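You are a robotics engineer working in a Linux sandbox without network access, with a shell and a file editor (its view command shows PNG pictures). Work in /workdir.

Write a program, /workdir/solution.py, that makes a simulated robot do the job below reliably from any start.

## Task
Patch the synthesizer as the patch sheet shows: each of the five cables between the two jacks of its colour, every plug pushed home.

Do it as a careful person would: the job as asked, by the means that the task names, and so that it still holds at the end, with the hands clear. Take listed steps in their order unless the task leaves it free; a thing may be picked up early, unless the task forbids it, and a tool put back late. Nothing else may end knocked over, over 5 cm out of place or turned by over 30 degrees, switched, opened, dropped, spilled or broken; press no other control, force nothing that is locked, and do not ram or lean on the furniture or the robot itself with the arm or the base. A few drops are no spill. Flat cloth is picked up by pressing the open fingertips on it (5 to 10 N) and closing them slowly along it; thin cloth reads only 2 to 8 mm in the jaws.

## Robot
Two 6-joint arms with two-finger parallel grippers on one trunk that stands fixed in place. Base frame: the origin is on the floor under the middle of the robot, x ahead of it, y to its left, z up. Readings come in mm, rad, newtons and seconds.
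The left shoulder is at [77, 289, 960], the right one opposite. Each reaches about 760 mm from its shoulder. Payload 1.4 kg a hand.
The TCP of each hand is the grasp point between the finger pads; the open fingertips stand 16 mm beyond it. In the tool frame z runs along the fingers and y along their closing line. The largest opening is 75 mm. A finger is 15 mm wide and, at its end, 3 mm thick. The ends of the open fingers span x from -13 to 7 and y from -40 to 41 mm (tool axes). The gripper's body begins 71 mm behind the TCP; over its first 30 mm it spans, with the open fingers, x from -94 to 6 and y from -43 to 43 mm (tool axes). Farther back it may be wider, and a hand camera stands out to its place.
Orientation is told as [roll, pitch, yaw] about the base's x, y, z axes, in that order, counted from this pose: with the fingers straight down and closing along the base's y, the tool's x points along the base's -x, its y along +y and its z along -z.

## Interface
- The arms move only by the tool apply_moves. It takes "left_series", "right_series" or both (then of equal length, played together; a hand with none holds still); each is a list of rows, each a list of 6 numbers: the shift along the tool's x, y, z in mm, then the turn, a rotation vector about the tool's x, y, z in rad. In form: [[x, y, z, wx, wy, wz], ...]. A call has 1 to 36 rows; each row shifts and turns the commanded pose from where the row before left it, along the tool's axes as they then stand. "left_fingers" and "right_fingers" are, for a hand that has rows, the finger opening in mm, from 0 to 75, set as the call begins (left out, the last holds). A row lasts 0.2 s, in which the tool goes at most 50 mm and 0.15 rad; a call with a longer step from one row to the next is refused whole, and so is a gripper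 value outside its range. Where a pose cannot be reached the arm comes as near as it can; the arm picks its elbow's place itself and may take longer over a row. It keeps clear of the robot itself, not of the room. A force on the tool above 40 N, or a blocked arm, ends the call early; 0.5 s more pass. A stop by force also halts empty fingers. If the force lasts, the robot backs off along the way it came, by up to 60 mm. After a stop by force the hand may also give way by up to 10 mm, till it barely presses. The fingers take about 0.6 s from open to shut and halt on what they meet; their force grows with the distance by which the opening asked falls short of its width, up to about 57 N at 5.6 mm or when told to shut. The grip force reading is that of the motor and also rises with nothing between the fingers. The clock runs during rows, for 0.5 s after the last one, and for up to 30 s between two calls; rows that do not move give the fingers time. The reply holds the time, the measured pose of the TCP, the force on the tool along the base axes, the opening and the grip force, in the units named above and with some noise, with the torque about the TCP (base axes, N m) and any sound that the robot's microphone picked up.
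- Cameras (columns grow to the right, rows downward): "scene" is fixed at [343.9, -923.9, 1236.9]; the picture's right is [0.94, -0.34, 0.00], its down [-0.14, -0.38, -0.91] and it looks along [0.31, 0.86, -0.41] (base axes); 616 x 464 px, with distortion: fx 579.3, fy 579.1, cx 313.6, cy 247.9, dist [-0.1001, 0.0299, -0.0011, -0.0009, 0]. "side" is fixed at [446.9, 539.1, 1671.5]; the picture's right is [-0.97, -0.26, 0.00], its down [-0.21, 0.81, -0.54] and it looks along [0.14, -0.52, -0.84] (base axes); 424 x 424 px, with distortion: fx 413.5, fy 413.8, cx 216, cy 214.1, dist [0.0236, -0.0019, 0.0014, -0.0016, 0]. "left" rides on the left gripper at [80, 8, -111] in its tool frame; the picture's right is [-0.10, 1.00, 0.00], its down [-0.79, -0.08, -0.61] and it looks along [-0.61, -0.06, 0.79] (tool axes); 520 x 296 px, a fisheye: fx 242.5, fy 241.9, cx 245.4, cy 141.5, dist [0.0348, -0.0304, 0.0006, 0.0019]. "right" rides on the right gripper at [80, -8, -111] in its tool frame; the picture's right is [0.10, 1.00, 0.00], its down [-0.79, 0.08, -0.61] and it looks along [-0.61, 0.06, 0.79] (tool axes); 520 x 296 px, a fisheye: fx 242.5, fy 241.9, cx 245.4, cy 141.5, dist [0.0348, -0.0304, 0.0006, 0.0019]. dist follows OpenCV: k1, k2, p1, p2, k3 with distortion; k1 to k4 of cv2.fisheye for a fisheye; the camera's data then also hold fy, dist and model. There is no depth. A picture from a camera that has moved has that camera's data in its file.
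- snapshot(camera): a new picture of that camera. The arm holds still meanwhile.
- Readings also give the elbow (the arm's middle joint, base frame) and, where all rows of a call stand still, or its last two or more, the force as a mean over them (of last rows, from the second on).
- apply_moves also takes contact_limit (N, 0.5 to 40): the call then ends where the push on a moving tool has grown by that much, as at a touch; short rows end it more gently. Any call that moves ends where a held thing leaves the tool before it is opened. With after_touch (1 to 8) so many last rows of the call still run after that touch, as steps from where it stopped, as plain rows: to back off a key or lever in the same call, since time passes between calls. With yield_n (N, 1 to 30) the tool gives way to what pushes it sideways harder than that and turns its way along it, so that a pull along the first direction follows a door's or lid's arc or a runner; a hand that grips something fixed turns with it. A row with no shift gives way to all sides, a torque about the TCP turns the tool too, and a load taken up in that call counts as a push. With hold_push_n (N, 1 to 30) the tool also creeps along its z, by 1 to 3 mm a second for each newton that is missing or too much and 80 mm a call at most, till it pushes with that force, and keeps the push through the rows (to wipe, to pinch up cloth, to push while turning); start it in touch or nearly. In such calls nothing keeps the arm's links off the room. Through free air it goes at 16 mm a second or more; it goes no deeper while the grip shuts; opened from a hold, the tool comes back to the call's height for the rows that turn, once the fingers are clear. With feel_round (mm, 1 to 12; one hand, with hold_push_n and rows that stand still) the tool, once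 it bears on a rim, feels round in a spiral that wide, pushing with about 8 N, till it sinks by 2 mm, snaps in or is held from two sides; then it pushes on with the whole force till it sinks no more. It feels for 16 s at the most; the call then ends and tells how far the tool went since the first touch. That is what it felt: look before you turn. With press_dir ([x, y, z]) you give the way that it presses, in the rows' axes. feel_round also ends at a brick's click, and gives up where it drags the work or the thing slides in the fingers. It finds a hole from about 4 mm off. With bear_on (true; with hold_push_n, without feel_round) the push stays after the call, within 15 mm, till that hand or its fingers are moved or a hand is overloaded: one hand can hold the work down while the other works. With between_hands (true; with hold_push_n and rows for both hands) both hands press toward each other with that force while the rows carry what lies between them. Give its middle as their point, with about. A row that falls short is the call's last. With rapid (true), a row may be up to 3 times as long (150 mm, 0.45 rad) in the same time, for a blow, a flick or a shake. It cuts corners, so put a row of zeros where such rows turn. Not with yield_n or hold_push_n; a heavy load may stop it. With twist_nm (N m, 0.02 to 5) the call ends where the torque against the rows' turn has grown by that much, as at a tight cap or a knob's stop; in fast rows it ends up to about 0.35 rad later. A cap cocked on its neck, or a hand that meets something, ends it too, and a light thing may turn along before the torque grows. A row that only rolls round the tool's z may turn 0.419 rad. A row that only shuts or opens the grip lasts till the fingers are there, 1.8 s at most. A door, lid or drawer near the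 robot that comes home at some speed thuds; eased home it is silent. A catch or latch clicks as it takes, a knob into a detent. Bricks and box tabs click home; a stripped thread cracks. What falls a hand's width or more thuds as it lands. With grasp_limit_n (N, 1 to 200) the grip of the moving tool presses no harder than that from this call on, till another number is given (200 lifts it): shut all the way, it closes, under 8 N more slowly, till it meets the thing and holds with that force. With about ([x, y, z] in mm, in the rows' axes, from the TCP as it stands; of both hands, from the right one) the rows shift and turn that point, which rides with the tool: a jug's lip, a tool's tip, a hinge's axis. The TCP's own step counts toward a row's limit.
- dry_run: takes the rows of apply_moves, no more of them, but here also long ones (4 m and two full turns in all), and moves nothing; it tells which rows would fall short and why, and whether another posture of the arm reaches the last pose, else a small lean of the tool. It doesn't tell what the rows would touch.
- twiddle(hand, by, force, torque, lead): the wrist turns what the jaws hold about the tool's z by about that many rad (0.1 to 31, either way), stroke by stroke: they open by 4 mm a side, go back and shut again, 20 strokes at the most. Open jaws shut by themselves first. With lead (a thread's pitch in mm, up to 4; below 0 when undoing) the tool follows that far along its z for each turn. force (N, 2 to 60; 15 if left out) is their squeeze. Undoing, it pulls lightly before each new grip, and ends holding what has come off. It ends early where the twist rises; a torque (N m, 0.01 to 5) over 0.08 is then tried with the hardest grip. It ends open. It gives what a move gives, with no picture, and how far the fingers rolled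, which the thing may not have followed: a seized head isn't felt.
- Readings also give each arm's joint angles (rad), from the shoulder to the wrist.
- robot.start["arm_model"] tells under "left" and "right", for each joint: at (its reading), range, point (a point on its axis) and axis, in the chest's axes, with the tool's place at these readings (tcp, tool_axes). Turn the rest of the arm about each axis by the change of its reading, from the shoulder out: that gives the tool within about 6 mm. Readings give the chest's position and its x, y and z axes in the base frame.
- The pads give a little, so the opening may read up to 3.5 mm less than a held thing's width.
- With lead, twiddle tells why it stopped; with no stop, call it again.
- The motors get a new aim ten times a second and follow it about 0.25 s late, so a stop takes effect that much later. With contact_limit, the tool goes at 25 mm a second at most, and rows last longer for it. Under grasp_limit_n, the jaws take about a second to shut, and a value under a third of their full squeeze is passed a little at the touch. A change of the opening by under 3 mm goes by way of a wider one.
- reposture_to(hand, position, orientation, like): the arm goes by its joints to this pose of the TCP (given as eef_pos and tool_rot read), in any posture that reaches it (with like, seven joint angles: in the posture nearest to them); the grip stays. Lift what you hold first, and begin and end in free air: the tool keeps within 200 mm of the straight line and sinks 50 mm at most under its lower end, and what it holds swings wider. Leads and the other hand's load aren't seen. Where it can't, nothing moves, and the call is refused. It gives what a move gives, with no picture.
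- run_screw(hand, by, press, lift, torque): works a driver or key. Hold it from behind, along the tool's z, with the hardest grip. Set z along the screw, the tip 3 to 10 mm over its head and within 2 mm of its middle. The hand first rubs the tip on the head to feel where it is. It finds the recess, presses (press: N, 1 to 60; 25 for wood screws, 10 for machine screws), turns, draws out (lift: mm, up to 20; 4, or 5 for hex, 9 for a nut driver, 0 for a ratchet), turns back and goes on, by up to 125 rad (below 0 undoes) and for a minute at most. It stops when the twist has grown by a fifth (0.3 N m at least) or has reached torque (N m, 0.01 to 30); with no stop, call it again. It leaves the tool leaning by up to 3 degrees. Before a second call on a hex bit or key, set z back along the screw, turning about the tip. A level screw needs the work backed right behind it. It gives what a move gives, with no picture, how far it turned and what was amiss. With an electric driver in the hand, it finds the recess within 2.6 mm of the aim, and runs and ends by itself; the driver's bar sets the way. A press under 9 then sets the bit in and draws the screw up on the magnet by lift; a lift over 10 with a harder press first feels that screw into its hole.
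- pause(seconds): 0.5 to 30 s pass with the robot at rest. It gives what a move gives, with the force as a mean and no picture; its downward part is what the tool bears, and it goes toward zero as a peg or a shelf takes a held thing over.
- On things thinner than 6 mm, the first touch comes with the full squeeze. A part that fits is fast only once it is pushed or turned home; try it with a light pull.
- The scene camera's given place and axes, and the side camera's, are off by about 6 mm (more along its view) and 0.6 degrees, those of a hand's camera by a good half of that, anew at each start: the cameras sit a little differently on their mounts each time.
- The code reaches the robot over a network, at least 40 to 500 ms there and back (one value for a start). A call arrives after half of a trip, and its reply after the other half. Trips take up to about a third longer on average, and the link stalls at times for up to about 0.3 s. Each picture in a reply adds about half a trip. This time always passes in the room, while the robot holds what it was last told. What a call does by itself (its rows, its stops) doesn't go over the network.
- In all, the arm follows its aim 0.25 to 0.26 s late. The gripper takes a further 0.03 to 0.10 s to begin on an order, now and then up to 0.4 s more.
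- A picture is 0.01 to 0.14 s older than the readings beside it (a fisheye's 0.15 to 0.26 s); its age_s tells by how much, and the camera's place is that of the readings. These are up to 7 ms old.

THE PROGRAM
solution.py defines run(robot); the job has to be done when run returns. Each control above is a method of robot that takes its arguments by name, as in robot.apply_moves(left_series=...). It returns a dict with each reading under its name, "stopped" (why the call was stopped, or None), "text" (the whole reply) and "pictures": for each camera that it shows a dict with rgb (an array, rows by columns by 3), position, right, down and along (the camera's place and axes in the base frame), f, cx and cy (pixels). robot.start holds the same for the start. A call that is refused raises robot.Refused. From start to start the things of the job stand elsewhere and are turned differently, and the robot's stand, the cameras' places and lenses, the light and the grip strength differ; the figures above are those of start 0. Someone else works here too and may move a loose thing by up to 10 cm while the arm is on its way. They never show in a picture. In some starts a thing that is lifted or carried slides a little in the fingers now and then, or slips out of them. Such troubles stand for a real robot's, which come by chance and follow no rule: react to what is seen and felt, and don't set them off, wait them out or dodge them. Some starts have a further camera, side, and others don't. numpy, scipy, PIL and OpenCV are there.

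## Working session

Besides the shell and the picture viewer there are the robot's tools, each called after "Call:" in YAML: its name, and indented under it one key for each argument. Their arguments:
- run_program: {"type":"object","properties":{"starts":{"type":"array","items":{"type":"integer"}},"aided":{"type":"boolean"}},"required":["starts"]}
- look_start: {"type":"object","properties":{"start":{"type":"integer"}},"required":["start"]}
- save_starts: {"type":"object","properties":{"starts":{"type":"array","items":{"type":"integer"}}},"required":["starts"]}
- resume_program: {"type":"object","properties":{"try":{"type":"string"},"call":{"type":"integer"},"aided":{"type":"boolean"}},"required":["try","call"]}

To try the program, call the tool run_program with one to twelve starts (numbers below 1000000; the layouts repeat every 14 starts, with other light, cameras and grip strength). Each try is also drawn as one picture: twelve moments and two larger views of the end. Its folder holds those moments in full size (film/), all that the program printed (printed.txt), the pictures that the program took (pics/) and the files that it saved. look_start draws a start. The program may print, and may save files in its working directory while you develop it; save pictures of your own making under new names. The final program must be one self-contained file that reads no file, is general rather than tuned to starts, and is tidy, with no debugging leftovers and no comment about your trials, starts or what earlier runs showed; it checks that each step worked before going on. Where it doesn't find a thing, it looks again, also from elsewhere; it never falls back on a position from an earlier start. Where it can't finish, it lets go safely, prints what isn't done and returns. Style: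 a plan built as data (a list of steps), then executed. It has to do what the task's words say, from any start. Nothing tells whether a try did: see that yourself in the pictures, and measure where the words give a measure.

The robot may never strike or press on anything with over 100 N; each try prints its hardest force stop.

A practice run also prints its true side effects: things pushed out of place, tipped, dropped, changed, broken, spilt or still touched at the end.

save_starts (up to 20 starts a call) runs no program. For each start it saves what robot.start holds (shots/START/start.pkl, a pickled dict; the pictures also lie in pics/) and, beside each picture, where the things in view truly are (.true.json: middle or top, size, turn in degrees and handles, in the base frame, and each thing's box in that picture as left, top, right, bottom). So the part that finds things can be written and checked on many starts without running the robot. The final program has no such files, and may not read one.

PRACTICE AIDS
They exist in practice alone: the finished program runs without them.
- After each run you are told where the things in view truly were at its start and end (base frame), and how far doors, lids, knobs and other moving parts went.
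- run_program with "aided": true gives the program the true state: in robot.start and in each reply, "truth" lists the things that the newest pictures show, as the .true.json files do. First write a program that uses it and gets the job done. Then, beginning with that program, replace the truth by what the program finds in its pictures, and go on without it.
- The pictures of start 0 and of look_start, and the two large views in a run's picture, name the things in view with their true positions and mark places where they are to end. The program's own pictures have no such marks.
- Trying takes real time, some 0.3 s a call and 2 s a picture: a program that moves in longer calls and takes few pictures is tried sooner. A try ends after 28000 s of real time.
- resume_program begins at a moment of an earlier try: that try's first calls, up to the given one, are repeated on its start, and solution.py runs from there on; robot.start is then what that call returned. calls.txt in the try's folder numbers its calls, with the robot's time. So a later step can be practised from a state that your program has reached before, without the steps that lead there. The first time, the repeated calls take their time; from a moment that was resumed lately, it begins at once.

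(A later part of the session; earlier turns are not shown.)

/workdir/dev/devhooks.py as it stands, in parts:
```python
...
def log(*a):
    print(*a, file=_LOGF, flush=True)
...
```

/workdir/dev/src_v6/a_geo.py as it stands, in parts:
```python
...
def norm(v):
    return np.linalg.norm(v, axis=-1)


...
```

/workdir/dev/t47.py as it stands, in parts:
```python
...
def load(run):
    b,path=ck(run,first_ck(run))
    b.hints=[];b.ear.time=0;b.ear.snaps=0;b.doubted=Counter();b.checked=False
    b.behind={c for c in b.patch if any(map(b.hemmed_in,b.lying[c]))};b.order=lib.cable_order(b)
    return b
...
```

```bash
cd /workdir; cat src/e_sight.py
```

```text
# ---------------------------------------------------------------- seeing plugs

# The coloured parts of a plug along its axis: from, to, radius.
SECTIONS = ((PIN, PIN + BODY, PLUG_RADIUS), (PIN + BODY, PLUG_LENGTH, 3.1), (PLUG_LENGTH, PLUG_LENGTH + 7, CABLE_RADIUS))
# Where plugs are looked for (panel frame).
FARTHEST_LOOK = 460.
REACH = np.array([[-300., -640., -200.], [268., 640., 400.]])


class Plug:
    """The middle of a plug's body and the direction from there to its cable."""

    def __init__(self, middle, back):
        self.middle, self.back = np.array(middle, float), unit(back)
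        self.tip = self.at(0)

    def at(self, distance):
        return self.middle + (distance - MIDDLE) * self.back

    def lowest(self):
        rim = PLUG_RADIUS * np.hypot(*self.back[:2])
        return min(self.tip[2] - PIN_RADIUS / 2, self.at(PIN)[2] - rim, self.at(PIN + BODY)[2] - rim)


def outside_plug(eye, rays, middles, backs, sections=SECTIONS):
    """By how much each ray misses each of these plugs (plugs by rays); below 0 where it hits."""
    tips = middles - MIDDLE * backs - eye
    cos = backs @ rays.T
    sin = np.sqrt(np.maximum(1 - cos * cos, 1e-6))
    across = abs(np.cross(backs, tips) @ rays.T) / sin
    along = (cos * (tips @ rays.T) - (backs * tips).sum(1)[:, None]) / sin
    misses = []
    for start, end, radius in sections:
        bulge = abs(cos) * np.sqrt(np.maximum(radius ** 2 - across ** 2, 0))
        misses.append(np.maximum(across - radius, np.maximum(start * sin - along, along - end * sin) - bulge))
    return np.min(misses, 0)


class Window:
    """The pixels of a picture round a place, with how much each one tells about a plug of one colour."""

    def __init__(self, view, colour, panel, place, radius=42.):
        self.eye, self.doubt = view.pose.p, np.hypot(view.doubt, view.spread * norm(place - panel.p))
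        distance = norm(place - self.eye)
        self.pixel = distance / view.f[0]
        centre, half = view.project(place), radius / self.pixel * 1.2
        stride = max(1, int(.9 / self.pixel))
        u, v = np.meshgrid(*[np.arange(max(0, int(c - half)), min(n, int(c + half)), stride)
                             for c, n in zip(centre, view.size)])
        u, v = u.ravel(), v.ravel()
        self.rays = view.rays(np.stack([u, v], -1))
        self.value = view.colour(colour)[v, u]
        others = cv2.dilate((view.cable_pixels() > (view.colour(colour) > .2)).astype(np.uint8), np.ones((3, 3)))
        hidden = (view.clear[v, u] == 0) | (others[v, u] > 0) | screened(panel, self.eye, self.eye + distance * self.rays)
        self.weight = np.where(hidden, self.value > .5, 1.) * (self.rays @ unit(place - self.eye) > distance / np.hypot(distance, radius))
        self.shift = np.zeros(3)

    def cover(self, middles, backs, softness, pixels=np.s_[:]):
        miss = outside_plug(self.eye + self.shift, self.rays[pixels], middles, backs)
        return 1 / (1 + np.exp(np.clip(miss / max(softness, .4 * self.pixel), -30, 30)))

    def near(self, plug, reach):
        miss = outside_plug(self.eye + self.shift, self.rays, plug.middle[None], plug.back[None])[0]
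        return np.flatnonzero((miss < reach) & (self.weight > 0))

    def agreement(self, plug):
        """The share of the plug's body that is in sight, how much of that has the colour, and how much round it."""
        arguments = (self.eye + self.shift, self.rays, plug.middle[None], plug.back[None])
        body, whole = outside_plug(*arguments, SECTIONS[:1])[0], outside_plug(*arguments)[0]
        inner = (body < -self.pixel / 2) & (self.weight > 0)
        rim = (whole > 1.2 * self.pixel) & (body < 3 + 1.2 * self.pixel) & (self.weight > 0)
        stem = (whole < -self.pixel / 4) & (body > 2) & (self.weight > 0)
        in_sight = inner.sum() / max((body < -self.pixel / 2).sum(), 1)
        return np.array([in_sight] + [(self.value[part].sum() + 2 * usual) / (part.sum() + 2)
                                      for part, usual in ((inner, .5), (rim, .2), (stem, .7))])


def fit_plug(windows, plug, prior, softness=(2., 2., 1.2, 1.2, .6, .6, 0, 0, 0, 0)):
    """Move a plug till its outline matches all windows. prior(plug) gives further misfits, in sigmas."""
    steps, count = np.vstack([np.zeros(6), np.diag([.05] * 3 + [.003] * 3)]), len(windows)
    for window in windows:
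        window.shift = np.zeros(3)
    for soft in softness:
        variants = [Plug(plug.middle + s[:3], plug.back + s[3:]) for s in steps]
        middles, backs = np.array([p.middle for p in variants]), np.array([p.back for p in variants])
        info, pull = np.diag([.01] * 3 + [4.] * 3 + [0.] * 3 * count), np.zeros(6 + 3 * count)

        def add(misfits, columns, signs):
            J = ((misfits[1:] - misfits[0]) / steps[1:].sum(1)[:, None])[signs[0]] * signs[1][:, None]
            info[np.ix_(columns, columns)] += J @ J.T
            pull[columns] -= J @ misfits[0]

        add(np.array([prior(p) for p in variants]), np.arange(6), (np.arange(6), np.ones(6)))
        for i, window in enumerate(windows):
            pixels, own = window.near(plug, 4 * max(soft, window.pixel)), 6 + 3 * i + np.arange(3)
            add(window.cover(middles, backs, soft, pixels) - window.value[pixels], np.r_[:6, own],
                (np.r_[:6, :3], np.r_[np.ones(6), -np.ones(3)]))
            info[own, own] += window.doubt ** -2
            pull[own] -= window.shift / window.doubt ** 2
        step = np.linalg.solve(info, pull)
        step /= max(1, norm(step[:3]) / 4, norm(step[3:6]) / .25)
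        plug = Plug(plug.middle + step[:3], plug.back + step[3:6])
        for i, window in enumerate(windows):
            window.shift = window.shift + step[6 + 3 * i:9 + 3 * i]
    plug.spread = np.linalg.inv(info)[:3, :3]
    return plug


def plug_evidence(windows, plug):
    """How well the windows bear a plug out: about 1 for each that shows it, below 0 for each that denies it."""
    total = 0.
    for window in windows:
        in_sight, inner, rim, stem = window.agreement(plug)
        strain = max(norm(window.shift) / window.doubt - 2, 0)
        total += min(1.5 * in_sight, 1) * min(1.35 / window.pixel, 1) ** 2 * max(1 - 3 * (1 - inner) - 1.5 * rim - .8 * (1 - stem) - .3 * strain, -1)
    return total


def sphere_directions(count):
    z = np.linspace(-1, 1, count)
    turn = 2.39996 * np.arange(count)
    return np.stack([np.sqrt(1 - z * z) * np.cos(turn), np.sqrt(1 - z * z) * np.sin(turn), z], -1)


class Sight(Bench):
    """Finds plugs and cables in pictures."""

    def ground(self, point):
        """The height of what is under a point: the panel, the mat or the table."""
        local = (self.panel.inv() @ point)[:2]
        if box_distance(local, CASE[:, :2]) < 0:
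            return self.panel.p[2]
        return self.panel.p[2] + (MAT if box_distance(local, MAT[:, :2]) < 5 else TABLE)[1, 2]

    def flat(self, plug):
        """How far a plug is from lying flat on the ground, in sigmas."""
        return np.array([(plug.middle[2] - PLUG_RADIUS - self.ground(plug.middle)) / .3, plug.back[2] / .005])

    def resting(self, plug):
        """A plug most likely touches the ground, and most likely lies flat."""
        height, slope = (plug.lowest() - self.ground(plug.middle)) / 1.2, plug.back[2] / .06
        return np.array([height / (1 + (height / 2) ** 2) ** .4, slope / (1 + (slope / 1.5) ** 2) ** .45])

    def thick_places(self, views, colour, top):
        """Places at which the pictures show this colour as thick as a plug's body."""
        widths = [cv2.distanceTransform((v.colour(colour) > .45).astype(np.uint8), cv2.DIST_L2, 5) for v in views]
        widest = [cv2.dilate(w, np.ones((5, 5))) for w in widths]
        heights, found = self.mat + np.r_[PLUG_RADIUS, -60:top:3], []
        for view, width in zip(views, widths):
            ridge = cv2.GaussianBlur(width, (0, 0), 1.5)
            for pixel in np.argwhere((ridge == cv2.dilate(ridge, np.ones((7, 7)))) & (width > 1.3))[:, ::-1]:
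                points = view.on_level(np.tile(pixel, (len(heights), 1)), heights)
                local = self.panel.inv() @ points
                score = .4 * (heights == heights[0]) - .002 * abs(heights - self.mat)
                for other, wide in zip(views, widest):
                    pixel_size = norm(points - other.pose.p) / other.f[0]
                    radius = (other.sample(wide, other.project(points)) - .5) * pixel_size
                    match = np.maximum(1 - (np.maximum(5.8 - radius, .8 * (radius - 5.8)) / (1.8 + pixel_size)) ** 2, -1)
                    counts = self.in_sight(other, points) & (norm(points - other.pose.p) < FARTHEST_LOOK) | (other is view)
                    score += np.where(counts, match, np.maximum(match, 0))
                score[(box_distance(local, CASE) < 0) | (box_distance(local, REACH) > 0)
                      | ((local[:, 0] > CASE[0, 0]) & (heights < self.mat - 8))] = -9
                found += [(score.max(), points[score.argmax()]), (score[0], points[0])]
        places = []
        for score, point in sorted(found, key=lambda f: -f[0]):
            if score > .6 and all(norm(point - p) > 12 for p in places):
                places.append(point)
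        return places

    def plug_at(self, views, colour, place):
        """The plug that fits the pictures best about this place, with the evidence for it."""
        windows = [Window(view, colour, self.panel, place) for view in views if norm(view.pose.p - place) < FARTHEST_LOOK]
        windows = [window for window in windows if window.weight.any()]
        backs = np.vstack([sphere_directions(140)[42:], [heading(a) for a in rad(np.arange(0, 360, 15))]])
        misfit = np.zeros(len(backs))
        for window in windows:
            pixels = np.flatnonzero(window.weight)[::3]
            cover = window.cover(np.tile(place, (len(backs), 1)), backs, 1.5, pixels)
            misfit += ((cover - window.value[pixels]) ** 2).sum(1) * window.pixel ** 2
        back, level, fits = backs[misfit.argmin()], backs[-24:][misfit[-24:].argmin()], []
        starts = [(level, self.flat), (-level, self.flat), (back, self.resting), (back * [-1, -1, 1], self.resting)]
        for start, prior in starts + [(-back, self.resting)] * int(back[2] > .3):
            plug = fit_plug(windows, Plug(place, start), prior)
            evidence = plug_evidence(windows, plug)
            fits.append((evidence + .2 * (prior == self.flat), evidence, plug))
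        return max(fits, key=lambda fit: fit[0])[1:]

    def loose_plugs(self, views, colour, top=130.):
        """The plugs of this colour that the pictures show outside the jacks, the surest first."""
        taken = [self.panel @ (jack_place(jack) + [0, 0, BODY / 2]) for jack in self.seated]
        found = []

        def try_at(place):
            if any(norm(place - p) < 14 for p in taken + [plug.middle for _, plug in found]):
                return None
            evidence, plug = self.plug_at(views, colour, place)
            log(f"    {colour} at {self.panel.inv() @ plug.middle} heading {np.degrees(azimuth(plug.back)):.0f} rise {np.degrees(np.arcsin(plug.back[2])):.0f} evidence {evidence:.2f}")  # DEV
            found.extend([(evidence, plug)] * int(evidence > .5))
            return plug

        places = self.thick_places(views, colour, top)[:8]
        for place, plug in [(place, try_at(place)) for place in places]:
            if plug and len(found) + list(self.seated.values()).count(colour) < 2 and place[2] < self.mat + 10:
                for side in (-15, 15):  # two plugs side by side show as one
                    try_at(plug.middle + side * np.cross(plug.back, UP))
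        plugs = []
        for evidence, plug in sorted(found, key=lambda f: -f[0]):
            plug.evidence = evidence
            if all(norm(plug.middle - p) > 11 for p in taken + [other.middle for other in plugs]):
                plugs.append(plug)
        return plugs[:2 - list(self.seated.values()).count(colour)]

    def clutter(self, views, plug):
        """Points round a plug at which the pictures show other plugs and cables."""
        steps = np.arange(-48., 49, 3)
        grid = np.array(list(itertools.product(steps, steps, (2, 6, 10, 15, 21, 28))))
        grid = (grid + [*plug.middle[:2], self.ground(plug.middle)]).reshape(len(steps), -1, 3)
        shown, denied = 0, False
        for view in views:
            own = outside_plug(view.pose.p, unit(grid - view.pose.p).reshape(-1, 3), plug.middle[None], plug.back[None]) < 2.5
            seen = self.in_sight(view, grid) & ~own.reshape(grid.shape[:2])
            coloured = view.sample(cv2.dilate(view.cable_pixels(), np.ones((3, 3))), view.project(grid)) > 0
            shown, denied = shown + (seen & coloured), denied | (seen & ~coloured)
        return grid[(shown > 1) & ~denied]

    def cable_on_mat(self, views, colour, least):
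        """Points along a cable where at least so many pictures show it on the mat, and its direction at each."""
        grid = self.panel @ plane_grid(*MAT.T[:2], 1.5, CABLE_RADIUS - PANEL_HEIGHT)
        shown, denied = np.zeros(grid.shape[:2]), np.zeros(grid.shape[:2])
        for view in views:
            seen = self.in_sight(view, grid) & (norm(grid - view.pose.p) < 450)
            value = view.sample(view.colour(colour), view.project(grid)) * seen
            shown += cv2.dilate(value, np.ones((3, 3))) > .35
            denied += cv2.erode(seen.astype(np.uint8), np.ones((7, 7))) * (cv2.dilate(value, np.ones((7, 7))) < .2)
        cloud, points, tangents = grid[(shown >= least) & (shown > 2 * denied)], [], []
        for point in cloud[::3]:
            if all(norm(point - other) > 8 for other in points[-60:]):
                near = cloud[norm(cloud - point) < 9]
                if len(near) > 10:
                    spreads, axes = np.linalg.eigh(np.cov(near.T))
                    if spreads[2] > 2 * spreads[1]:
                        points.append(point + axes[:, 1] * ((near.mean(0) - point) @ axes[:, 1]))
                        tangents.append(axes[:, 2])
        return np.reshape(points, (-1, 3)), np.reshape(tangents, (-1, 3))
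```

```bash
cd /workdir; cat src/d_world.py
```

```text
# ---------------------------------------------------------------- the room

PIN, BODY, RELIEF = 14., 24., 10.
MIDDLE, PLUG_LENGTH = PIN + BODY / 2, PIN + BODY + RELIEF
PLUG_RADIUS, PIN_RADIUS, CABLE_RADIUS = 6., 1.75, 2.
HOME, ENTERED = -13.5, -8.  # the heights of a pin's tip over the panel: pushed home, and just standing by itself

# Boxes in the panel frame; then the robot's own trunk in the base frame.
CASE = np.array([[-75., -172., -PANEL_HEIGHT], [79., 172., 3.]])
KNOBS = np.array([[42., -132., 0.], [68., 132., 17.]])
MAT = np.array([[-95., -400., -200.], [260., 400., -PANEL_HEIGHT]])
TABLE = np.array([[-155., -900., -200.], [900., 900., -PANEL_HEIGHT - 6]])
BEYOND_MAT = np.array([[[270., -600., -60.], [600., 600., 200.]], [[230., 410., -60.], [600., 700., 50.]],
                       [[230., -700., -60.], [600., -410., 50.]]])
TRUNK = np.array([[[-150., -432., 795.], [172., 432., 860.]], [[10., 255., 860.], [110., 345., 1000.]],
                  [[10., -345., 860.], [110., -255., 1000.]]])


def box_distance(points, box):
    off = np.maximum(box[0] - points, points - box[1])
    return norm(np.maximum(off, 0)) + np.minimum(off.max(-1), 0)


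def box_crossed(box, start, ends):
    """Whether the line from the start to each end passes through the box."""
    way = np.where(abs(ends - start) < 1e-9, 1e-9, ends - start)
    crossings = np.array([(corner - start) / way for corner in box])
    enter, leave = crossings.min(0).max(-1), crossings.max(0).min(-1)
    return (enter < leave) & (enter < 1) & (leave > 0)


def screened(panel, eye, points):
    """Whether the synthesizer or the robot's trunk stands between the eye and each point."""
    return (box_crossed(CASE + [[-1, -1, 0], [1, 1, -4]], panel.inv() @ eye, panel.inv() @ points)
            | box_crossed(TRUNK[0], eye, points))


def seated_box(jack):
    return jack_place(jack) + np.array([[-6.5, -6.5, 0], [6.5, 6.5, BODY + RELIEF / 2]])


def loop_box(jack):
    """The room that the cable of a seated plug takes."""
    return jack_place(jack) + np.array([[-25., -35., -200.], [100., 35., 165.]])


@functools.lru_cache(maxsize=200)
def hand_shape(hand, opening):
    """Points that span the hand (tool frame), their radii, and which of them are fingertips."""
    fingers = np.concatenate([finger_corners(side, opening) for side in (-1, 1)], 1)
    fingers = np.concatenate([fingers, np.linspace(fingers[0], fingers[1], 5)[1:-1], fingers[1:3].mean(0)[None]])
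    fingers = fingers.reshape(-1, 3)
    body = list(itertools.product((-94, -44, 6), (-43, 0, 43), (-71, -101)))
    stick = np.linspace([80, 8 if hand == "left" else -8, -121], [0, 0, -121], 5)
    wrist = [[-44, 0, z] for z in (-130, -165, -200)]
    points = np.concatenate([fingers, body, stick, wrist])
    radii = np.r_[np.zeros(len(fingers) + len(body)), 15, [6] * 4, 30, 34, 38]
    return points, radii, points[:, 2] > -30


def arm_shape(arm, q, opening):
    """Balls that cover the whole arm in the base frame, from the shoulder out."""
    tool, joints = forward(arm.hand, sagged(q, arm.errors))
    tool, joints = tool.shifted(arm.shift), joints + np.outer([0, .5, 1, 1], arm.shift)
    points, radii, _ = hand_shape(arm.hand, round(opening))
    links = np.concatenate([np.linspace(a, b, 6) for a, b in zip(joints[:-1], joints[1:])])
    return np.concatenate([links, tool @ points]), np.r_[[42] * len(links), radii + 4]


def in_open_view(lens, pixels, margin):
    """Whether these pixels of a hand's camera lie inside its picture and clear of its own narrow fingers."""
    u, v = pixels[..., 0] - lens.c[0], pixels[..., 1] - lens.c[1]
    inside = (v > margin - lens.c[1]) & (np.hypot(u, v) < lens.f[0] - margin) & (v < lens.c[1] - margin)
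    return inside & (v < -32 - margin + np.maximum(abs(u) - 30, 0) * 1.2)


class Bench:
    """What is known about the workplace, and the means to look and to travel in it."""

    def __init__(self, robot):
        self.robot, self.ear = robot, Ear()
        self.arms = {hand: Arm(robot, hand, self.ear, self.make_way) for hand in HANDS}
        self.fixed = [name for name in robot.start["pictures"] if name not in HANDS]
        self.face = Face()
        self.greys = {name: [] for name in robot.start["pictures"]}  # the mat's colour in each camera's pictures
        self.panel, self.calibrated = None, False
        self.hints = []  # postures from which the panel seemed to stand elsewhere, and where
        self.seated = {}  # the colour in each jack that holds a plug
        self.holder = None  # the arm that holds a plug or a cable
        self.trail = []  # the way along which it has carried that

    def other(self, arm):
        return self.arms[HANDS[arm.hand == "left"]]

    @property
    def mat(self):
        return self.panel.p[2] - PANEL_HEIGHT

    # -- looking

    def picture(self, name):
        """A new picture, a hand's posed by its arm."""
        view = View(name, self.ear.listen(self.robot.snapshot(camera=name))["pictures"][name])
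        if name in HANDS:
            view.pose = self.arms[name].pose @ self.arms[name].camera
        for arm in self.arms.values():
            view.hide_hand(arm.pose, arm.opening, 6 if arm.hand == name else 4)
        dump(view, self)  # DEV
        if self.panel:
            self.balance(view)
        return view

    def in_sight(self, view, points):
        return (view.sample(view.clear, view.project(points)) > 0) & ~screened(self.panel, view.pose.p, points)

    def balance(self, view):
        """Take the camera's colour cast out of a picture: the mat is grey."""
        points, greys = self.panel @ plane_grid(*MAT.T[:2], 10, -PANEL_HEIGHT), self.greys[view.name]
        rgb = view.sample(view.rgb, view.project(points))[self.in_sight(view, points)] + 1.
        if len(rgb) > 150:
            greys.append(np.median(rgb / rgb[:, 1:2], 0))
        view.grey, view.colours = np.median(greys or [view.grey], 0), {}

    def search_panel(self, view):
        """Look for the panel all over the picture: its pose in the base frame, or None."""
        middle = Pose([480, 0, SHOULDER["left"][2] - 170])
        turns = rad(np.arange(-90, 91, 5))
        _, pose = self.face.search(view, middle.inv() @ view.pose, 320, turns, (.84, .92, 1, 1.09, 1.2), 4.)
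        _, pose = self.face.search(view, pose, 30, rad(np.arange(-4, 5, 2)), (.96, 1, 1.04))
        found = self.face.register(view, pose, (25, .02 if view.name in self.fixed else .1))
        log("search", view.name, found and len(found[2]))  # DEV
        if found is None or len(found[2]) < 8:
            return None
        panel = view.pose @ found[0].inv()
        return Pose(panel.p, rot([0, 0, azimuth(panel.R[:, 0])]))

    def find_panel(self, views):
        for view in itertools.chain(views, map(self.picture, HANDS)):
            self.panel = self.search_panel(view)
            if self.panel:
                return
        raise Trouble("the synthesizer is not in sight")

    def look(self, arm):
        """A hand's picture, posed by the panel if that is in view. It shows also if the synthesizer has been moved."""
        view = self.picture(arm.hand)
        guess, found = self.panel.inv() @ view.pose, None

        def drift():
            """Where the picture puts the panel, against where it is thought to be: along the table, and otherwise."""
            d = (view.pose @ found[0].inv()).minus(self.panel)
            return max(norm(d[:2]), 150 * abs(d[5])), max(abs(d[2]), 150 * norm(d[3:5]))

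        if self.calibrated:
            found = self.face.register(view, guess, (3, .02))
        if found is None or max(drift()) > 5:
            found = None
            if in_open_view(view, view.project(self.panel @ JACK_PLACES), 10).sum() > 5:
                margin, turns, scales = (120, range(-30, 31, 3), [1]) if self.calibrated else (60, range(-12, 13, 3), (.9, 1, 1.1))
                _, guess = self.face.search(view, guess, margin, rad(turns), scales)
                found = self.face.register(view, guess, (15, .1), (16, 10, 6, 3, 3))
            if found and self.calibrated and max(drift()) > 5:
                log("DRIFT", drift(), len(found[2]))  # DEV
                if len(found[2]) < 12 or drift()[1] > 9:
                    return view
                if drift()[0] > 5:
                    self.suspect_move(arm, view.pose @ found[0].inv(), drift()[0] > 20 and len(found[2]) > 15)
        log("look", arm.hand, found and (len(found[2]), (view.pose @ found[0].inv()).minus(self.panel) * [1, 1, 1, 57.3, 57.3, 57.3]))  # DEV
        if found:
            seen, info, points = found
            if self.calibrated and drift()[0] > 12:
                return view
            if drift()[0] < 3.5:
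                self.hints = []
            view.pose, view.doubt = self.panel @ seen, max(.6, 12 / (len(points) + 3))
            if len(points) >= (30 if self.face.learnt else 10) and not self.seated and not self.holder:
                self.face.learn(view, seen)
            if len(points) >= 10 and not self.hints:
                arm.add_sighting(self.panel, seen, info)
        return view

    def suspect_move(self, arm, place, plain):
        """Take the synthesizer to stand at this new place if that is plain, or once three postures agree on it."""
        self.hints = [(q, hint) for q, hint in self.hints
                      if norm(q - arm.q) > .3 and norm(hint.minus(place) * [1, 1, 0, 0, 0, 150]) < 6] + [(arm.q, place)]
        if plain or len(self.hints) > 2:
            log("MOVED", place.minus(self.panel))  # DEV
            self.panel, self.hints = Pose([*place.p[:2], self.panel.p[2]], rot([0, 0, azimuth(place.R[:, 0])])), []

    def settle_frames(self):
        """Fit the panel's place together with both arms' errors."""
        arms, n = list(self.arms.values()), len(ARM_SPREAD)

        def drift(z):
            return self.panel.nudged(np.r_[20 * z[:3], 0, 0, .04 * z[3]]) @ self.panel.inv()

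        def misfit(z):
            return np.concatenate([z[:4]] + [arm.misfit(z[4 + i * n:4 + (i + 1) * n] * ARM_SPREAD, drift(z))
                                             for i, arm in enumerate(arms)])

        start = np.concatenate([np.zeros(4)] + [arm.errors / ARM_SPREAD for arm in arms])
        z = least_squares(misfit, start, loss="soft_l1", f_scale=2, max_nfev=15).x
        log("rms", np.std(misfit(z)))  # DEV
        shift = drift(z)
        for i, arm in enumerate(arms):
            arm.believe(z[4 + i * n:4 + (i + 1) * n] * ARM_SPREAD)
            for sighting in arm.sightings:
                sighting[2] = shift @ sighting[2]
            log("errors", arm.hand, np.degrees(arm.errors[:6]), arm.errors[6:9], np.degrees(arm.errors[9:15]), arm.errors[15:], arm.shift)  # DEV
        self.panel, self.calibrated = shift @ self.panel, True
        log("panel", self.panel.p, np.degrees(azimuth(self.panel.R[:, 0])), "TRUE", true_panel(self) and true_panel(self).p)  # DEV

    # -- room to move

    def clearance(self, arm, pose, opening):
        """How far the fingertips stay from the things on the table, and the rest of the hand from the table too."""
        points, radii, tips = hand_shape(arm.hand, round(opening))
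        local = self.panel.inv() @ pose @ points
        boxes = np.array([MAT, TABLE, CASE, KNOBS, *BEYOND_MAT, *map(seated_box, self.seated)])
        gaps = box_distance(local[:, None], boxes.swapaxes(0, 1))
        return gaps[tips, 2:].min(), (gaps.min(1) - radii)[~tips].min()

    def off_loops(self, arm, pose, opening):
        """How far the hand stays from the cables that stand up from the panel."""
        points, radii, _ = hand_shape(arm.hand, round(opening))
        local = self.panel.inv() @ pose @ points
        return min([(box_distance(local, loop_box(jack)) - radii).min() for jack in self.seated], default=99.)

    def off_trunk(self, arm, q, opening):
        balls, radii = (part[9:] for part in arm_shape(arm, q, opening))
        return (box_distance(balls[:, None], TRUNK.swapaxes(0, 1)).min(1) - radii).min()

    def off_other_arm(self, arm, q, opening):
        other = self.other(arm)
        (mine, r), (theirs, s) = arm_shape(arm, q, opening), arm_shape(other, other.q, other.opening)
        r, s = (radii + 10 * (radii > 30) for radii in (r, s))  # the wrist's motors stand out
        return (cdist(mine, theirs) - r[:, None] - s).min()

    def can_take(self, arm, pose, opening, spare=3., margin=.03):
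        """Whether the arm reaches this pose clear of the trunk."""
        q = arm.joints(pose, spare, margin)
        return q is not None and self.off_trunk(arm, q, opening) > 4

    def raised(self, arm, pose, height, opening):
        """A pose so much higher, pitched up or drawn in as far as the arm needs it."""
        outward = heading(azimuth(pose.p - SHOULDER[arm.hand]))
        for pitch, back in itertools.product((0, .15, .3, .5, .8), (0, 30, -30, 60, 100)):
            tried = Pose(pose.p + height * UP - back * outward, rot(pitch * np.cross(outward, UP)) @ pose.R)
            if self.can_take(arm, tried, opening):
                return tried
        return pose

    def route(self, arm, target, opening, load=None):
        """Poses that lead to the target clear of everything: straight, by the joints, over the top or round the front."""
        start = arm.aim

        def by_joints(a, b):
            qa, qb = (inverse(arm.hand, pose)[0] for pose in (a, b))
            if qa is None or qb is None:
                return between(a, b)
            n = int(max(abs(qb - qa).max() / .08, len(between(a, b))))
            return [forward(arm.hand, q)[0] for q in np.linspace(qa, qb, n + 2)[1:]]

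        def gaps(pose):
            points = self.panel.inv() @ pose @ np.array([[0, 0, 16], [0, 0, 16] if load is None else load])
            over_plugs = box_distance(points, CASE + [[0, 0, 0], [0, 0, 45 if self.seated else 15]]).min()
            return np.array([min(*self.clearance(arm, pose, opening), points[:, 2].min() + PANEL_HEIGHT),
                             over_plugs + 10, self.off_loops(arm, pose, opening) - 20])

        def brushing(path):
            """How much too near the path comes to the standing cables; without end if it comes near anything else."""
            worst = 0.
            for pose in path[len(path) // 2:] + path[:len(path) // 2]:
                short = np.min([[25] * 3] + [g - 2 + .35 * norm(pose.p - p) for p, g in ends], 0) - gaps(pose)
                if short[:2].max() > 0:
                    return np.inf
                worst = max(worst, short[2])
            return worst

        def possible(pose):
            q = arm.joints(pose, 0.5, 0.01)
            return q is not None and self.off_trunk(arm, q, opening) >= 0 and self.off_other_arm(arm, q, opening) >= 12

        def legs(pose):
            """Ways out from an end of the route: their lengths, how much they brush, and their poses."""
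            yield 0, 0, [pose]
            for rise, front in [(50, 0), (100, 0), (160, 0)] + [(15, 45), (15, 90), (70, 120), (240, 0)] * bool(self.seated):
                leg = between(pose, self.raised(arm, pose.shifted(-front * self.panel.R[:, 0]), rise, opening))
                if all(map(possible, leg)):
                    yield np.hypot(rise, front), brushing(leg), [pose] + leg

        def paths():
            """The possible ones, by length and brushing; the middle of each is worked out only when its turn comes."""
            queue, count = [], itertools.count()
            for (length, worst, out), (more, other, back), middle in itertools.product(legs(start), legs(target), (between, by_joints)):
                base = (length + more) / 20
                heapq.heappush(queue, (base + max(worst, other), next(count), base, None, middle, out, back))
            while queue:
                cost, _, base, path, middle, out, back = heapq.heappop(queue)
                if cost == np.inf:
                    return
                if path is None:
                    path = middle(out[-1], back[-1])
                    heapq.heappush(queue, (max(cost, base + brushing(path)), next(count), base, path, middle, out, back))
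                elif all(map(possible, path[len(path) // 2:] + path[:len(path) // 2])):
                    if cost - base > 10: log("brushing route", round(cost - base))  # DEV
                    yield out[1:] + path + back[-2::-1]

        ends = [(pose.p, gaps(pose)) for pose in (start, target)]
        return next((path for path in itertools.islice(paths(), 6 * possible(target)) if not arm.objection(path)), None)

    def travel(self, arm, target, fingers=None, load=None):
        path = self.route(arm, target, arm.opening if fingers is None else fingers, load)
        if path is None:
            raise Trouble(f"the {arm.hand} arm finds no free way")
        if arm is self.holder:
            self.trail += path
            arm.follow(path, 22, rest=2)
        else:
            arm.play(path, fingers, rest=2)
        if norm(arm.reading.p - arm.command.p) > 25:
            arm.reset_command()
            raise Trouble(f"something holds the {arm.hand} arm back")

    def make_way(self, arm, poses):
        """Park the other arm if it is idle and stands in this one's way."""
        other, q = self.other(arm), arm.joints(poses[-1], -3, -.02)
        if other is not self.holder and q is not None and self.off_other_arm(arm, arm.q, 20) < 110:
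            if self.off_other_arm(arm, q, 12) < 12 or "other arm" in arm.objection(poses):
                self.park(other)

    def park(self, arm):
        side = 1 if arm.hand == "left" else -1
        place = Pose([320, side * 460, self.panel.p[2] + 190], tool_axes(side * .4, 0))
        if norm(arm.pose.p - place.p) > 40:
            self.travel(arm, place)

    # -- places to look from

    def viewpoints(self, arm, spot, worth):
        """Poses of this arm that show a spot, the best first.

        worth(eyes, jacks) rates the camera's places, given how many jacks each has in view.
        """
        outward, options = azimuth(spot - SHOULDER[arm.hand]), []
        places = np.array(list(itertools.product(range(-210, 121, 30), range(-210, 211, 30), (60, 100, 140, 190))), float)
        places += [spot[0], spot[1], self.panel.p[2]]
        over_case = box_distance(self.panel.inv() @ places * [1, 1, 0], CASE) < 40
        places = places[~over_case | (places[:, 2] > self.panel.p[2] + 80)]
        jacks, start = self.panel @ JACK_PLACES, self.panel.inv() @ spot
        screens = [CASE - [[0, 0, 0], [0, 0, 4]]] + [seated_box(jack) for jack in self.seated]
        screens = [box for box in screens if box_distance(start, box) > 0]
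        for yaw, tilt in itertools.product(outward + rad(np.arange(-75, 76, 15)), rad([-15, 0, 15, 30, 45])):
            axes = tool_axes(yaw, tilt)
            eyes, turn = places + axes @ arm.camera.p, axes @ arm.camera.R
            seen = in_open_view(arm.lens, arm.lens.lens((spot - eyes) @ turn), 35)
            tools, eyes = places[seen], eyes[seen]
            shown = in_open_view(arm.lens, arm.lens.lens((jacks - eyes[:, None]) @ turn), 15).sum(1)
            hidden = sum(box_crossed(box, start, self.panel.inv() @ eyes) for box in screens) + box_crossed(TRUNK[0], spot, eyes)
            values = worth(eyes, shown) * .2 ** hidden / norm(spot - SHOULDER[arm.hand]) ** 2
            options += [(values[i], Pose(tools[i], axes)) for i in np.flatnonzero(values > 0)]
        for value, pose in sorted(options, key=lambda option: -option[0]):
            if (self.off_loops(arm, pose, 10) > 15 and self.can_take(arm, pose, 10, 10, .1)
                    and min(self.clearance(arm, pose, 10)) > 35):
                yield value, pose

    def sees_past_holder(self, arm, camera, spot):
        """Whether the hand that holds a plug leaves the spot and enough of the panel in this camera's view."""
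        points = np.vstack([spot, self.panel @ JACK_PLACES])
        lines = self.holder.pose.inv() @ np.linspace(points, camera.p, 60)
        shown = in_open_view(arm.lens, arm.lens.project(points, camera), 15) & ~inside_hand(lines, 12, 2).any(0)
        return shown[0] and shown.sum() > 5

    def view_from_best(self, arms, spot, worth):
        """Take one of these arms to the best place to look at the spot from, and look."""
        options = heapq.merge(*[zip(self.viewpoints(arm, spot, worth), itertools.repeat(arm)) for arm in arms],
                              key=lambda option: -option[0][0])
        tries = 0
        for (_, pose), arm in options:
            if self.holder and not self.sees_past_holder(arm, pose @ arm.camera, spot):
                continue
            try:
                if not self.holder:
                    self.park(self.other(arm))
                if self.off_other_arm(arm, arm.joints(pose), 10) > 35:
                    self.travel(arm, pose, 0 if arm.opening > 12 else None)
                    return self.look(arm)
            except Trouble:
                tries += 1
                if tries > 10:
                    break
        return None

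    def calibrate(self, arm):
        """Show the panel to the hand's camera from postures that differ as much as they can."""
        jacks, options, visited = self.panel @ JACK_PLACES, [], []
        for x, y, z, yaw, tilt in itertools.product(
                (-130, -80, -30, 20), range(-180, 181, 60), (85, 120), range(-80, 81, 40), (-5, 15, 35, 55)):
            pose = self.panel @ Pose([x, y, z], tool_axes(rad(yaw), rad(tilt)))
            camera = pose @ arm.camera
            shown = in_open_view(arm.lens, arm.lens.project(jacks, camera), 22)
            fineness = (shown * (camera.p[2] - jacks[:, 2]) / norm(jacks - camera.p) ** 2).sum()
            if (shown.sum() >= 9 and fineness > .018 and self.can_take(arm, pose, 12, 25, .17)
                    and min(self.clearance(arm, pose, 12)) > 45):
                options.append((pose, arm.joints(pose), shown.sum(), fineness))
        self.park(self.other(arm))
        while options and len(arm.sightings) < 5 and len(visited) < 9:
            if arm.sightings:
                options.sort(key=lambda o: min(norm(o[1] - q) for q in visited) * (o[2] * o[3]) ** .5)
            else:
                options.sort(key=lambda o: o[2] + 60 * o[3])
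            pose, q, *_ = options.pop()
            path = self.route(arm, pose, 12)
            if path:
                visited.append(q)
                arm.play(path, 0, rest=2)
                self.look(arm)
        if len(arm.sightings) < 3:
            raise Trouble(f"the {arm.hand} camera cannot make out the panel")
```

```bash
cd /workdir; cat > dev/t60.py <<'E'
import glob,re,sys,numpy as np
rows=[]
for f in sorted(glob.glob('/workdir/runs/'+sys.argv[1]+'*/log.txt')):
    for l in open(f):
        if not l.startswith('LYING'): continue
        a,b=l.split('TRUE')
        pat=r'\[\s*(-?[\d.]+)\s+(-?[\d.]+)\s+(-?[\d.]+)\s*\] head (-?\d+) rise (-?\d+)'
        E=np.array(re.findall(pat,a),float).reshape(-1,5);T=np.array(re.findall(pat,b),float).reshape(-1,5)
        for e in E:
            if not len(T): continue
            t=T[np.linalg.norm(T[:,:3]-e[:3],axis=1).argmin()]
            rows.append((f.split('/')[-2],l.split()[1],e,t))
print(len(rows))
for r,c,e,t in rows:
    d=e-t
    if abs(t[1])>405 or abs(d[2])>3 or np.linalg.norm(d[:2])>6: print(r[4:],c,'true',t.round(1),'err',d.round(1))
E
python dev/t60.py 020 | cut -c1-150
```

```text
383
start28 purple true [ -79.1 -466.6  -54.5  -18.     0. ] err [ 5.6  2.5 -6.4  1.  -2. ]
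start28 purple true [ -49.2 -537.2  -52.    25.    14. ] err [ 3.6  3.5 -0.8 -1.  -1. ]
start28 purple true [ -79.1 -466.6  -54.5  -18.     0. ] err [ 2.2  1.8  2.9  1.  -0. ]
start28 purple true [ -49.2 -537.2  -52.    25.    14. ] err [ 2.2  2.5  1.1 -1.  -1. ]
start28 purple true [-2.000e-01 -3.955e+02 -4.680e+01 -1.600e+01  2.200e+01] err [ -4.4   5.3   1.3 118.  -22. ]
start29 purple true [ -11.5 -446.3  -54.5  -41.     0. ] err [ 3.1  0.6  0.7  0.  -2. ]
start29 purple true [ -17.1 -509.9  -52.     2.    14. ] err [1.7 1.4 0.6 0.  1. ]
start29 purple true [ -17.1 -509.9  -52.     2.    14. ] err [ 3.8 -1.3 -7.5  0.  -1. ]
start29 purple true [ -11.5 -446.3  -54.5  -41.     0. ] err [ 2.4  1.1  2.9  0.  -0. ]
start29 purple true [ -46.  -120.    13.5   80.    89. ] err [ 325.1  292.2  -61.3 -128.  -109. ]
start29 purple true [ -46.  -120.    13.5    0.    90. ] err [ 325.8  290.1  -61.5  -50.  -108. ]
start29 purple true [ 126.9 -266.3  -42.9  -35.    18. ] err [ -5.5   4.6   0.9 186.    0. ]
start30 purple true [ -17.1 -509.8  -52.1    6.    13. ] err [ 4.7  0.9 -8.4  1.   0. ]
start30 purple true [  -8.5 -438.3  -54.5  -41.     0. ] err [ 4.6  1.2 -6.   0.  -1. ]
start30 purple true [  -8.5 -438.3  -54.5  -41.     0. ] err [ 5.6 -0.5 -6.5  1.  -2. ]
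start30 purple true [ -17.1 -509.8  -52.1    6.    13. ] err [ 4.9 -1.6 -7.8  1.  -1. ]
start30 purple true [  -8.5 -438.3  -54.5  -41.     0. ] err [ 6.4  2.6 -5.6  0.  -2. ]
start30 purple true [ -18.1 -505.8  -52.1    7.    13. ] err [ 6.8  3.  -7.   2.  -1. ]
start30 purple true [ -48.  -403.1  -51.9   91.    17. ] err [  1.    5.3   3.5 -16.   -4. ]
start33 purple true [  -3.3 -441.4  -54.5  -46.     0. ] err [ 4.2  2.  -4.9  0.  -2. ]
start33 purple true [ -15.9 -508.6  -52.1    4.    13. ] err [ 4.6  1.4 -8.1  1.   1. ]
start33 purple true [  -3.3 -441.4  -54.5  -46.     0. ] err [ 4.3  2.5 -5.5  1.  -2. ]
start33 purple true [ -15.9 -508.6  -52.1    4.    13. ] err [ 4.6  2.8 -8.5  1.  -3. ]
start33 purple true [ -49.2 -403.3  -51.9   93.    17. ] err [ -0.4   5.4   6.3 -22.  -17. ]
start34 purple true [  -2.9 -503.1  -51.9   -5.    17. ] err [ 2.5 -2.2 -1.2  0.  -1. ]
start34 purple true [  -2.9 -503.1  -51.9   -5.    17. ] err [ 4.   1.1 -5.6 -1.  -1. ]
start34 purple true [ -31.2 -402.6  -51.9   94.    17. ] err [ -1.7   1.9   6.4 -23.  -17. ]
start35 red true [-51.  357.  -45.5  -0.    0. ] err [-13.1  -8.   16.2 -44.   55. ]
start35 purple true [  -7.  -515.1  -52.1   -2.    12. ] err [ 2.8  1.4 -2.6 -2.  -1. ]
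start35 purple true [   3.4 -439.4  -54.5  -46.     0. ] err [ 1.   1.   2.9 -1.  -0. ]
start35 purple true [   3.4 -439.4  -54.5  -46.     0. ] err [ 4.3  2.7 -4.8 -1.  -2. ]
start35 purple true [  -7.  -515.1  -52.1   -2.    12. ] err [ 5.7  2.2 -8.6 -1.  -1. ]
start35 purple true [ -10.1 -515.   -52.1   -0.    13. ] err [ 6.2  3.4 -6.4  0.  -2. ]
start35 purple true [   3.4 -439.4  -54.5  -46.     0. ] err [ 3.7  2.6 -3.8  0.  -2. ]
start35 purple true [ -51.1 -403.1  -51.9   93.    17. ] err [  1.2   5.4   6.3 -22.  -17. ]
start36 blue true [ -51.7 -356.9  -45.5   -0.     0. ] err [ 8.6  1.4  0.1  0.  -0. ]
start36 purple true [209.2 -78.7 -45.5  90.    0. ] err [-4.   5.2  0.1  1.   0. ]
start36 blue true [ -51.7 -356.9  -45.5   -0.     0. ] err [ 7.5 -0.5  0.1 -1.  -0. ]
start38 purple true [ -32.3 -472.9  -54.5  101.     0. ] err [  -1.2   -3.8    3.  -182.     0. ]
start38 purple true [ -43.6 -508.9  -51.9  166.    18. ] err [   2.     3.5    3.7 -164.     0. ]
start38 purple true [ -42.6 -509.   -51.9  166.    18. ] err [   1.9    2.6    3.  -164.     0. ]
start38 purple true [ -31.3 -473.   -54.5  101.     0. ] err [  -2.5   -5.9    3.  -182.     0. ]
start38 purple true [ -57.2 -460.5  -53.3  177.     6. ] err [   3.1    4.     1.8 -173.    -6. ]
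start38 purple true [ -21.2 -423.4  -54.5   87.     0. ] err [  -3.    -3.2    2.9 -180.     0. ]
start38 purple true [ -87.9 -129.9  -31.8 -162.    57. ] err [  3.4  -0.3   7.6 169.  -11. ]
start38 purple true [ -87.8 -143.6  -28.9  180.    53. ] err [   6.6    2.5  -16.5 -152.   -53. ]
start38 purple true [ -16.1 -134.3    7.6   -5.     4. ] err [  -9.1    0.2   -1.5 -170.    -4. ]
start38 purple true [  28.1 -302.3  -45.5  -19.     0. ] err [ -6.7   2.7   0.  180.   -0. ]
start39 purple true [ -11.4 -441.1  -54.5  -35.     0. ] err [ 6.8 -2.  -8.3  1.  -2. ]
start39 purple true [ -11.1 -509.6  -52.    13.    15. ] err [ 5.3 -3.6 -8.1  1.   0. ]
start39 purple true [ -11.4 -441.1  -54.5  -35.     0. ] err [ 7.6 -1.5 -9.4  1.  -2. ]
start39 purple true [ -11.1 -509.6  -52.    13.    15. ] err [ 3.4 -1.1 -4.   0.  -3. ]
start39 purple true [ -61.6 -413.2  -53.3 -142.     7. ] err [  5.1   5.    1.7 189.   -7. ]
start39 purple true [ -52.  -403.1  -51.9   91.    17. ] err [ -1.    4.6   6.  -14.   -6. ]
start41 purple true [ -17.  -510.   -52.1    1.    12. ] err [ 2.1  0.4 -1.3  0.  -1. ]
start41 purple true [  -1.6 -437.5  -54.5  -47.     0. ] err [ 2.1  0.5  2.9  0.  -0. ]
start41 purple true [ -17.  -510.   -52.1    1.    12. ] err [ 6.7  2.3 -8.2  0.  -2. ]
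start41 purple true [  -1.6 -437.5  -54.5  -47.     0. ] err [ 6.   2.9 -5.1  0.  -2. ]
start41 purple true [ -29.4 -372.9  -45.5  -74.     0. ] err [ -2.1   7.6   0.  179.    0. ]
start54 purple true [ -58.6 -291.   -45.5  -63.     0. ] err [ -3.    5.2   0.  179.   -0. ]
start54 purple true [ -68.3 -281.   -45.5  -57.     0. ] err [ -3.2   5.6   0.  179.   -0. ]
start54 purple true [ -68.3 -281.   -45.5  -57.     0. ] err [ -2.9   5.6   0.  179.   -0. ]
```

```bash
cd /workdir; python - <<'E'
import json,glob
f=sorted(glob.glob('shots/0/pics/*scene*.true.json')+glob.glob('shots/0/*scene*.true.json'))
print(f)
d=json.load(open(f[0]))
d=d if isinstance(d,list) else d.get('things',d)
for t in d:
    s=json.dumps(t)
    if 'jack' not in s.lower() and 'plug' not in s.lower(): print(s[:260])
E
cat dev/truth.py | head -60
```

```text
['shots/0/pics/000_scene.true.json']
{"name": "red patch cable", "centre": [582.0, 330.0, 746.0], "corners": [[495.0, 308.0, 750.0], [652.0, 314.0, 746.0], [651.0, 345.0, 746.0], [495.0, 352.0, 750.0]], "top_z": 750.0, "box": [179, 212, 250, 226]}
{"name": "yellow patch cable", "centre": [582.0, 235.0, 746.0], "corners": [[495.0, 213.0, 750.0], [654.0, 222.0, 746.0], [653.0, 252.0, 746.0], [495.0, 257.0, 750.0]], "top_z": 750.0, "box": [246, 225, 262, 235]}
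{"name": "green patch cable", "centre": [582.0, -245.0, 746.0], "corners": [[495.0, -267.0, 750.0], [655.0, -258.0, 746.0], [653.0, -227.0, 746.0], [495.0, -223.0, 750.0]], "top_z": 750.0, "box": [239, 335, 351, 373]}
{"name": "blue patch cable", "centre": [582.0, -340.0, 746.0], "corners": [[495.0, -362.0, 750.0], [650.0, -355.0, 746.0], [656.0, -327.0, 746.0], [495.0, -318.0, 750.0]], "top_z": 750.0, "box": [257, 371, 377, 415]}
{"name": "purple patch cable", "centre": [713.0, 24.0, 746.0], "corners": [[691.0, -63.0, 750.0], [735.0, -63.0, 750.0], [726.0, 96.0, 746.0], [696.0, 94.0, 746.0]], "top_z": 750.0, "box": [295, 248, 345, 284]}
{"name": "desk synthesizer", "centre": [528.0, -5.0, 777.0], "size": [344.0, 154.0, 66.0], "yaw": -90.0, "tilt": 0, "foot_top_z": [744.0, 810.0], "box": [169, 222, 298, 346]}

def truths(name):
    return [t for t in _TRUTH.get('last') or [] if t['name']==name]
def true_panel(b):
    t=truths('desk synthesizer')
    if t: _TRUTH['panel']=(np.array(t[0]['centre'])+[0,0,18.5],t[0]['yaw']+90)
    if 'panel' not in _TRUTH: return None
    return Pose(_TRUTH['panel'][0],rot([0,0,rad(_TRUTH['panel'][1])]))@Pose([-2,0,0])
def true_plugs_now(b,colour):
    P=true_panel(b)
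    if P is None: return []
    F=b.panel@P.inv();out=[]
    for t in truths(colour+' patch plug'):
        a,k=rad(t['yaw']+90),rad(t['tilt']);back=F.R@(heading(a)*np.sin(k)+UP*np.cos(k))
        out.append((Plug(F@np.array(t['centre'],float)+2*back,back),t))
    return out
def show(b,p):
    return f"{b.panel.inv()@p.middle} head {np.degrees(azimuth(p.back@b.panel.R)):.0f} rise {np.degrees(np.arcsin(p.back[2])):.0f}"
def check_lying(b,colour,plugs):
    log('LYING',colour,[show(b,p)+f' ev {p.evidence:.1f}' for p in plugs],'TRUE',[show(b,p) for p,t in true_plugs_now(b,colour)])
def check_hand(b,arm,colour,held,snap=True):
    if not _TRUTH.get('last'): return
    if snap: b.picture(arm.hand)
    for p,t in true_plugs_now(b,colour):
        if norm(p.middle-arm.pose.p)<35:
            a=p.back@arm.pose.R;log('   INHAND tip',arm.pose.inv()@p.tip,'model',held.p,'lean',round(np.degrees(np.arctan2(-a[0],-a[2])),1),'ERR',p.tip-arm.pose@held.p)
def check_seat(b,jack,colour):
    for p,t in true_plugs_now(b,colour):
        if norm(p.tip-b.panel@jack_place(jack))<20: log('   TRUE gap',t['centre'][2]-806,'tilt',t['tilt'])
def film(b,arm=None):
    if _TRUTH.get('last'):
        b.picture(b.fixed[0])
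        if arm: b.picture(arm.hand)
class _P(pickle.Pickler):
    def persistent_id(s,o):
        if isinstance(o,Spy): return 'robot'
        if isinstance(o,type) and globals().get(o.__name__) is o and o.__name__ in ('Patcher','Arm','Pose','View','Face','Plug','Step','Grasp','Touch','Ear'): return o.__name__
class _U(pickle.Unpickler):
    def persistent_load(s,n): return s.robot if n=='robot' else globals()[n]
def checkpoint(b,tries):
    order=b.order
    n=b.robot.n;index=sum(tries.values());log('CHECKPOINT',n,index)
    _P(open(f'ck_{n}.pkl','wb')).dump((b,order,tries,dict(_TRUTH)))
    if index>=_STOP[0] or _TRUTH.get('t',0)>_STOP[1]: log('CUT');raise Done()
class Done(BaseException): pass
_STOP=[999,1750]
def restore(robot,path):
    u=_U(open(path,'rb'));u.robot=robot;b,order,tries,t=u.load();_TRUTH.update(t)
    robot.n=int(path.split('_')[-1][:-4])
    return b,order,tries
def told(b,g):
    return f"{g.arm.hand} at {b.panel.inv()@g.plug.middle} heading {np.degrees(azimuth(g.plug.back@b.panel.R)):.0f} rise {np.degrees(np.arcsin(g.plug.back[2])):.0f} roll {np.degrees(g.roll):.0f} lean {np.degrees(g.lean):.0f} room {b.room_for(g):.0f}"
```

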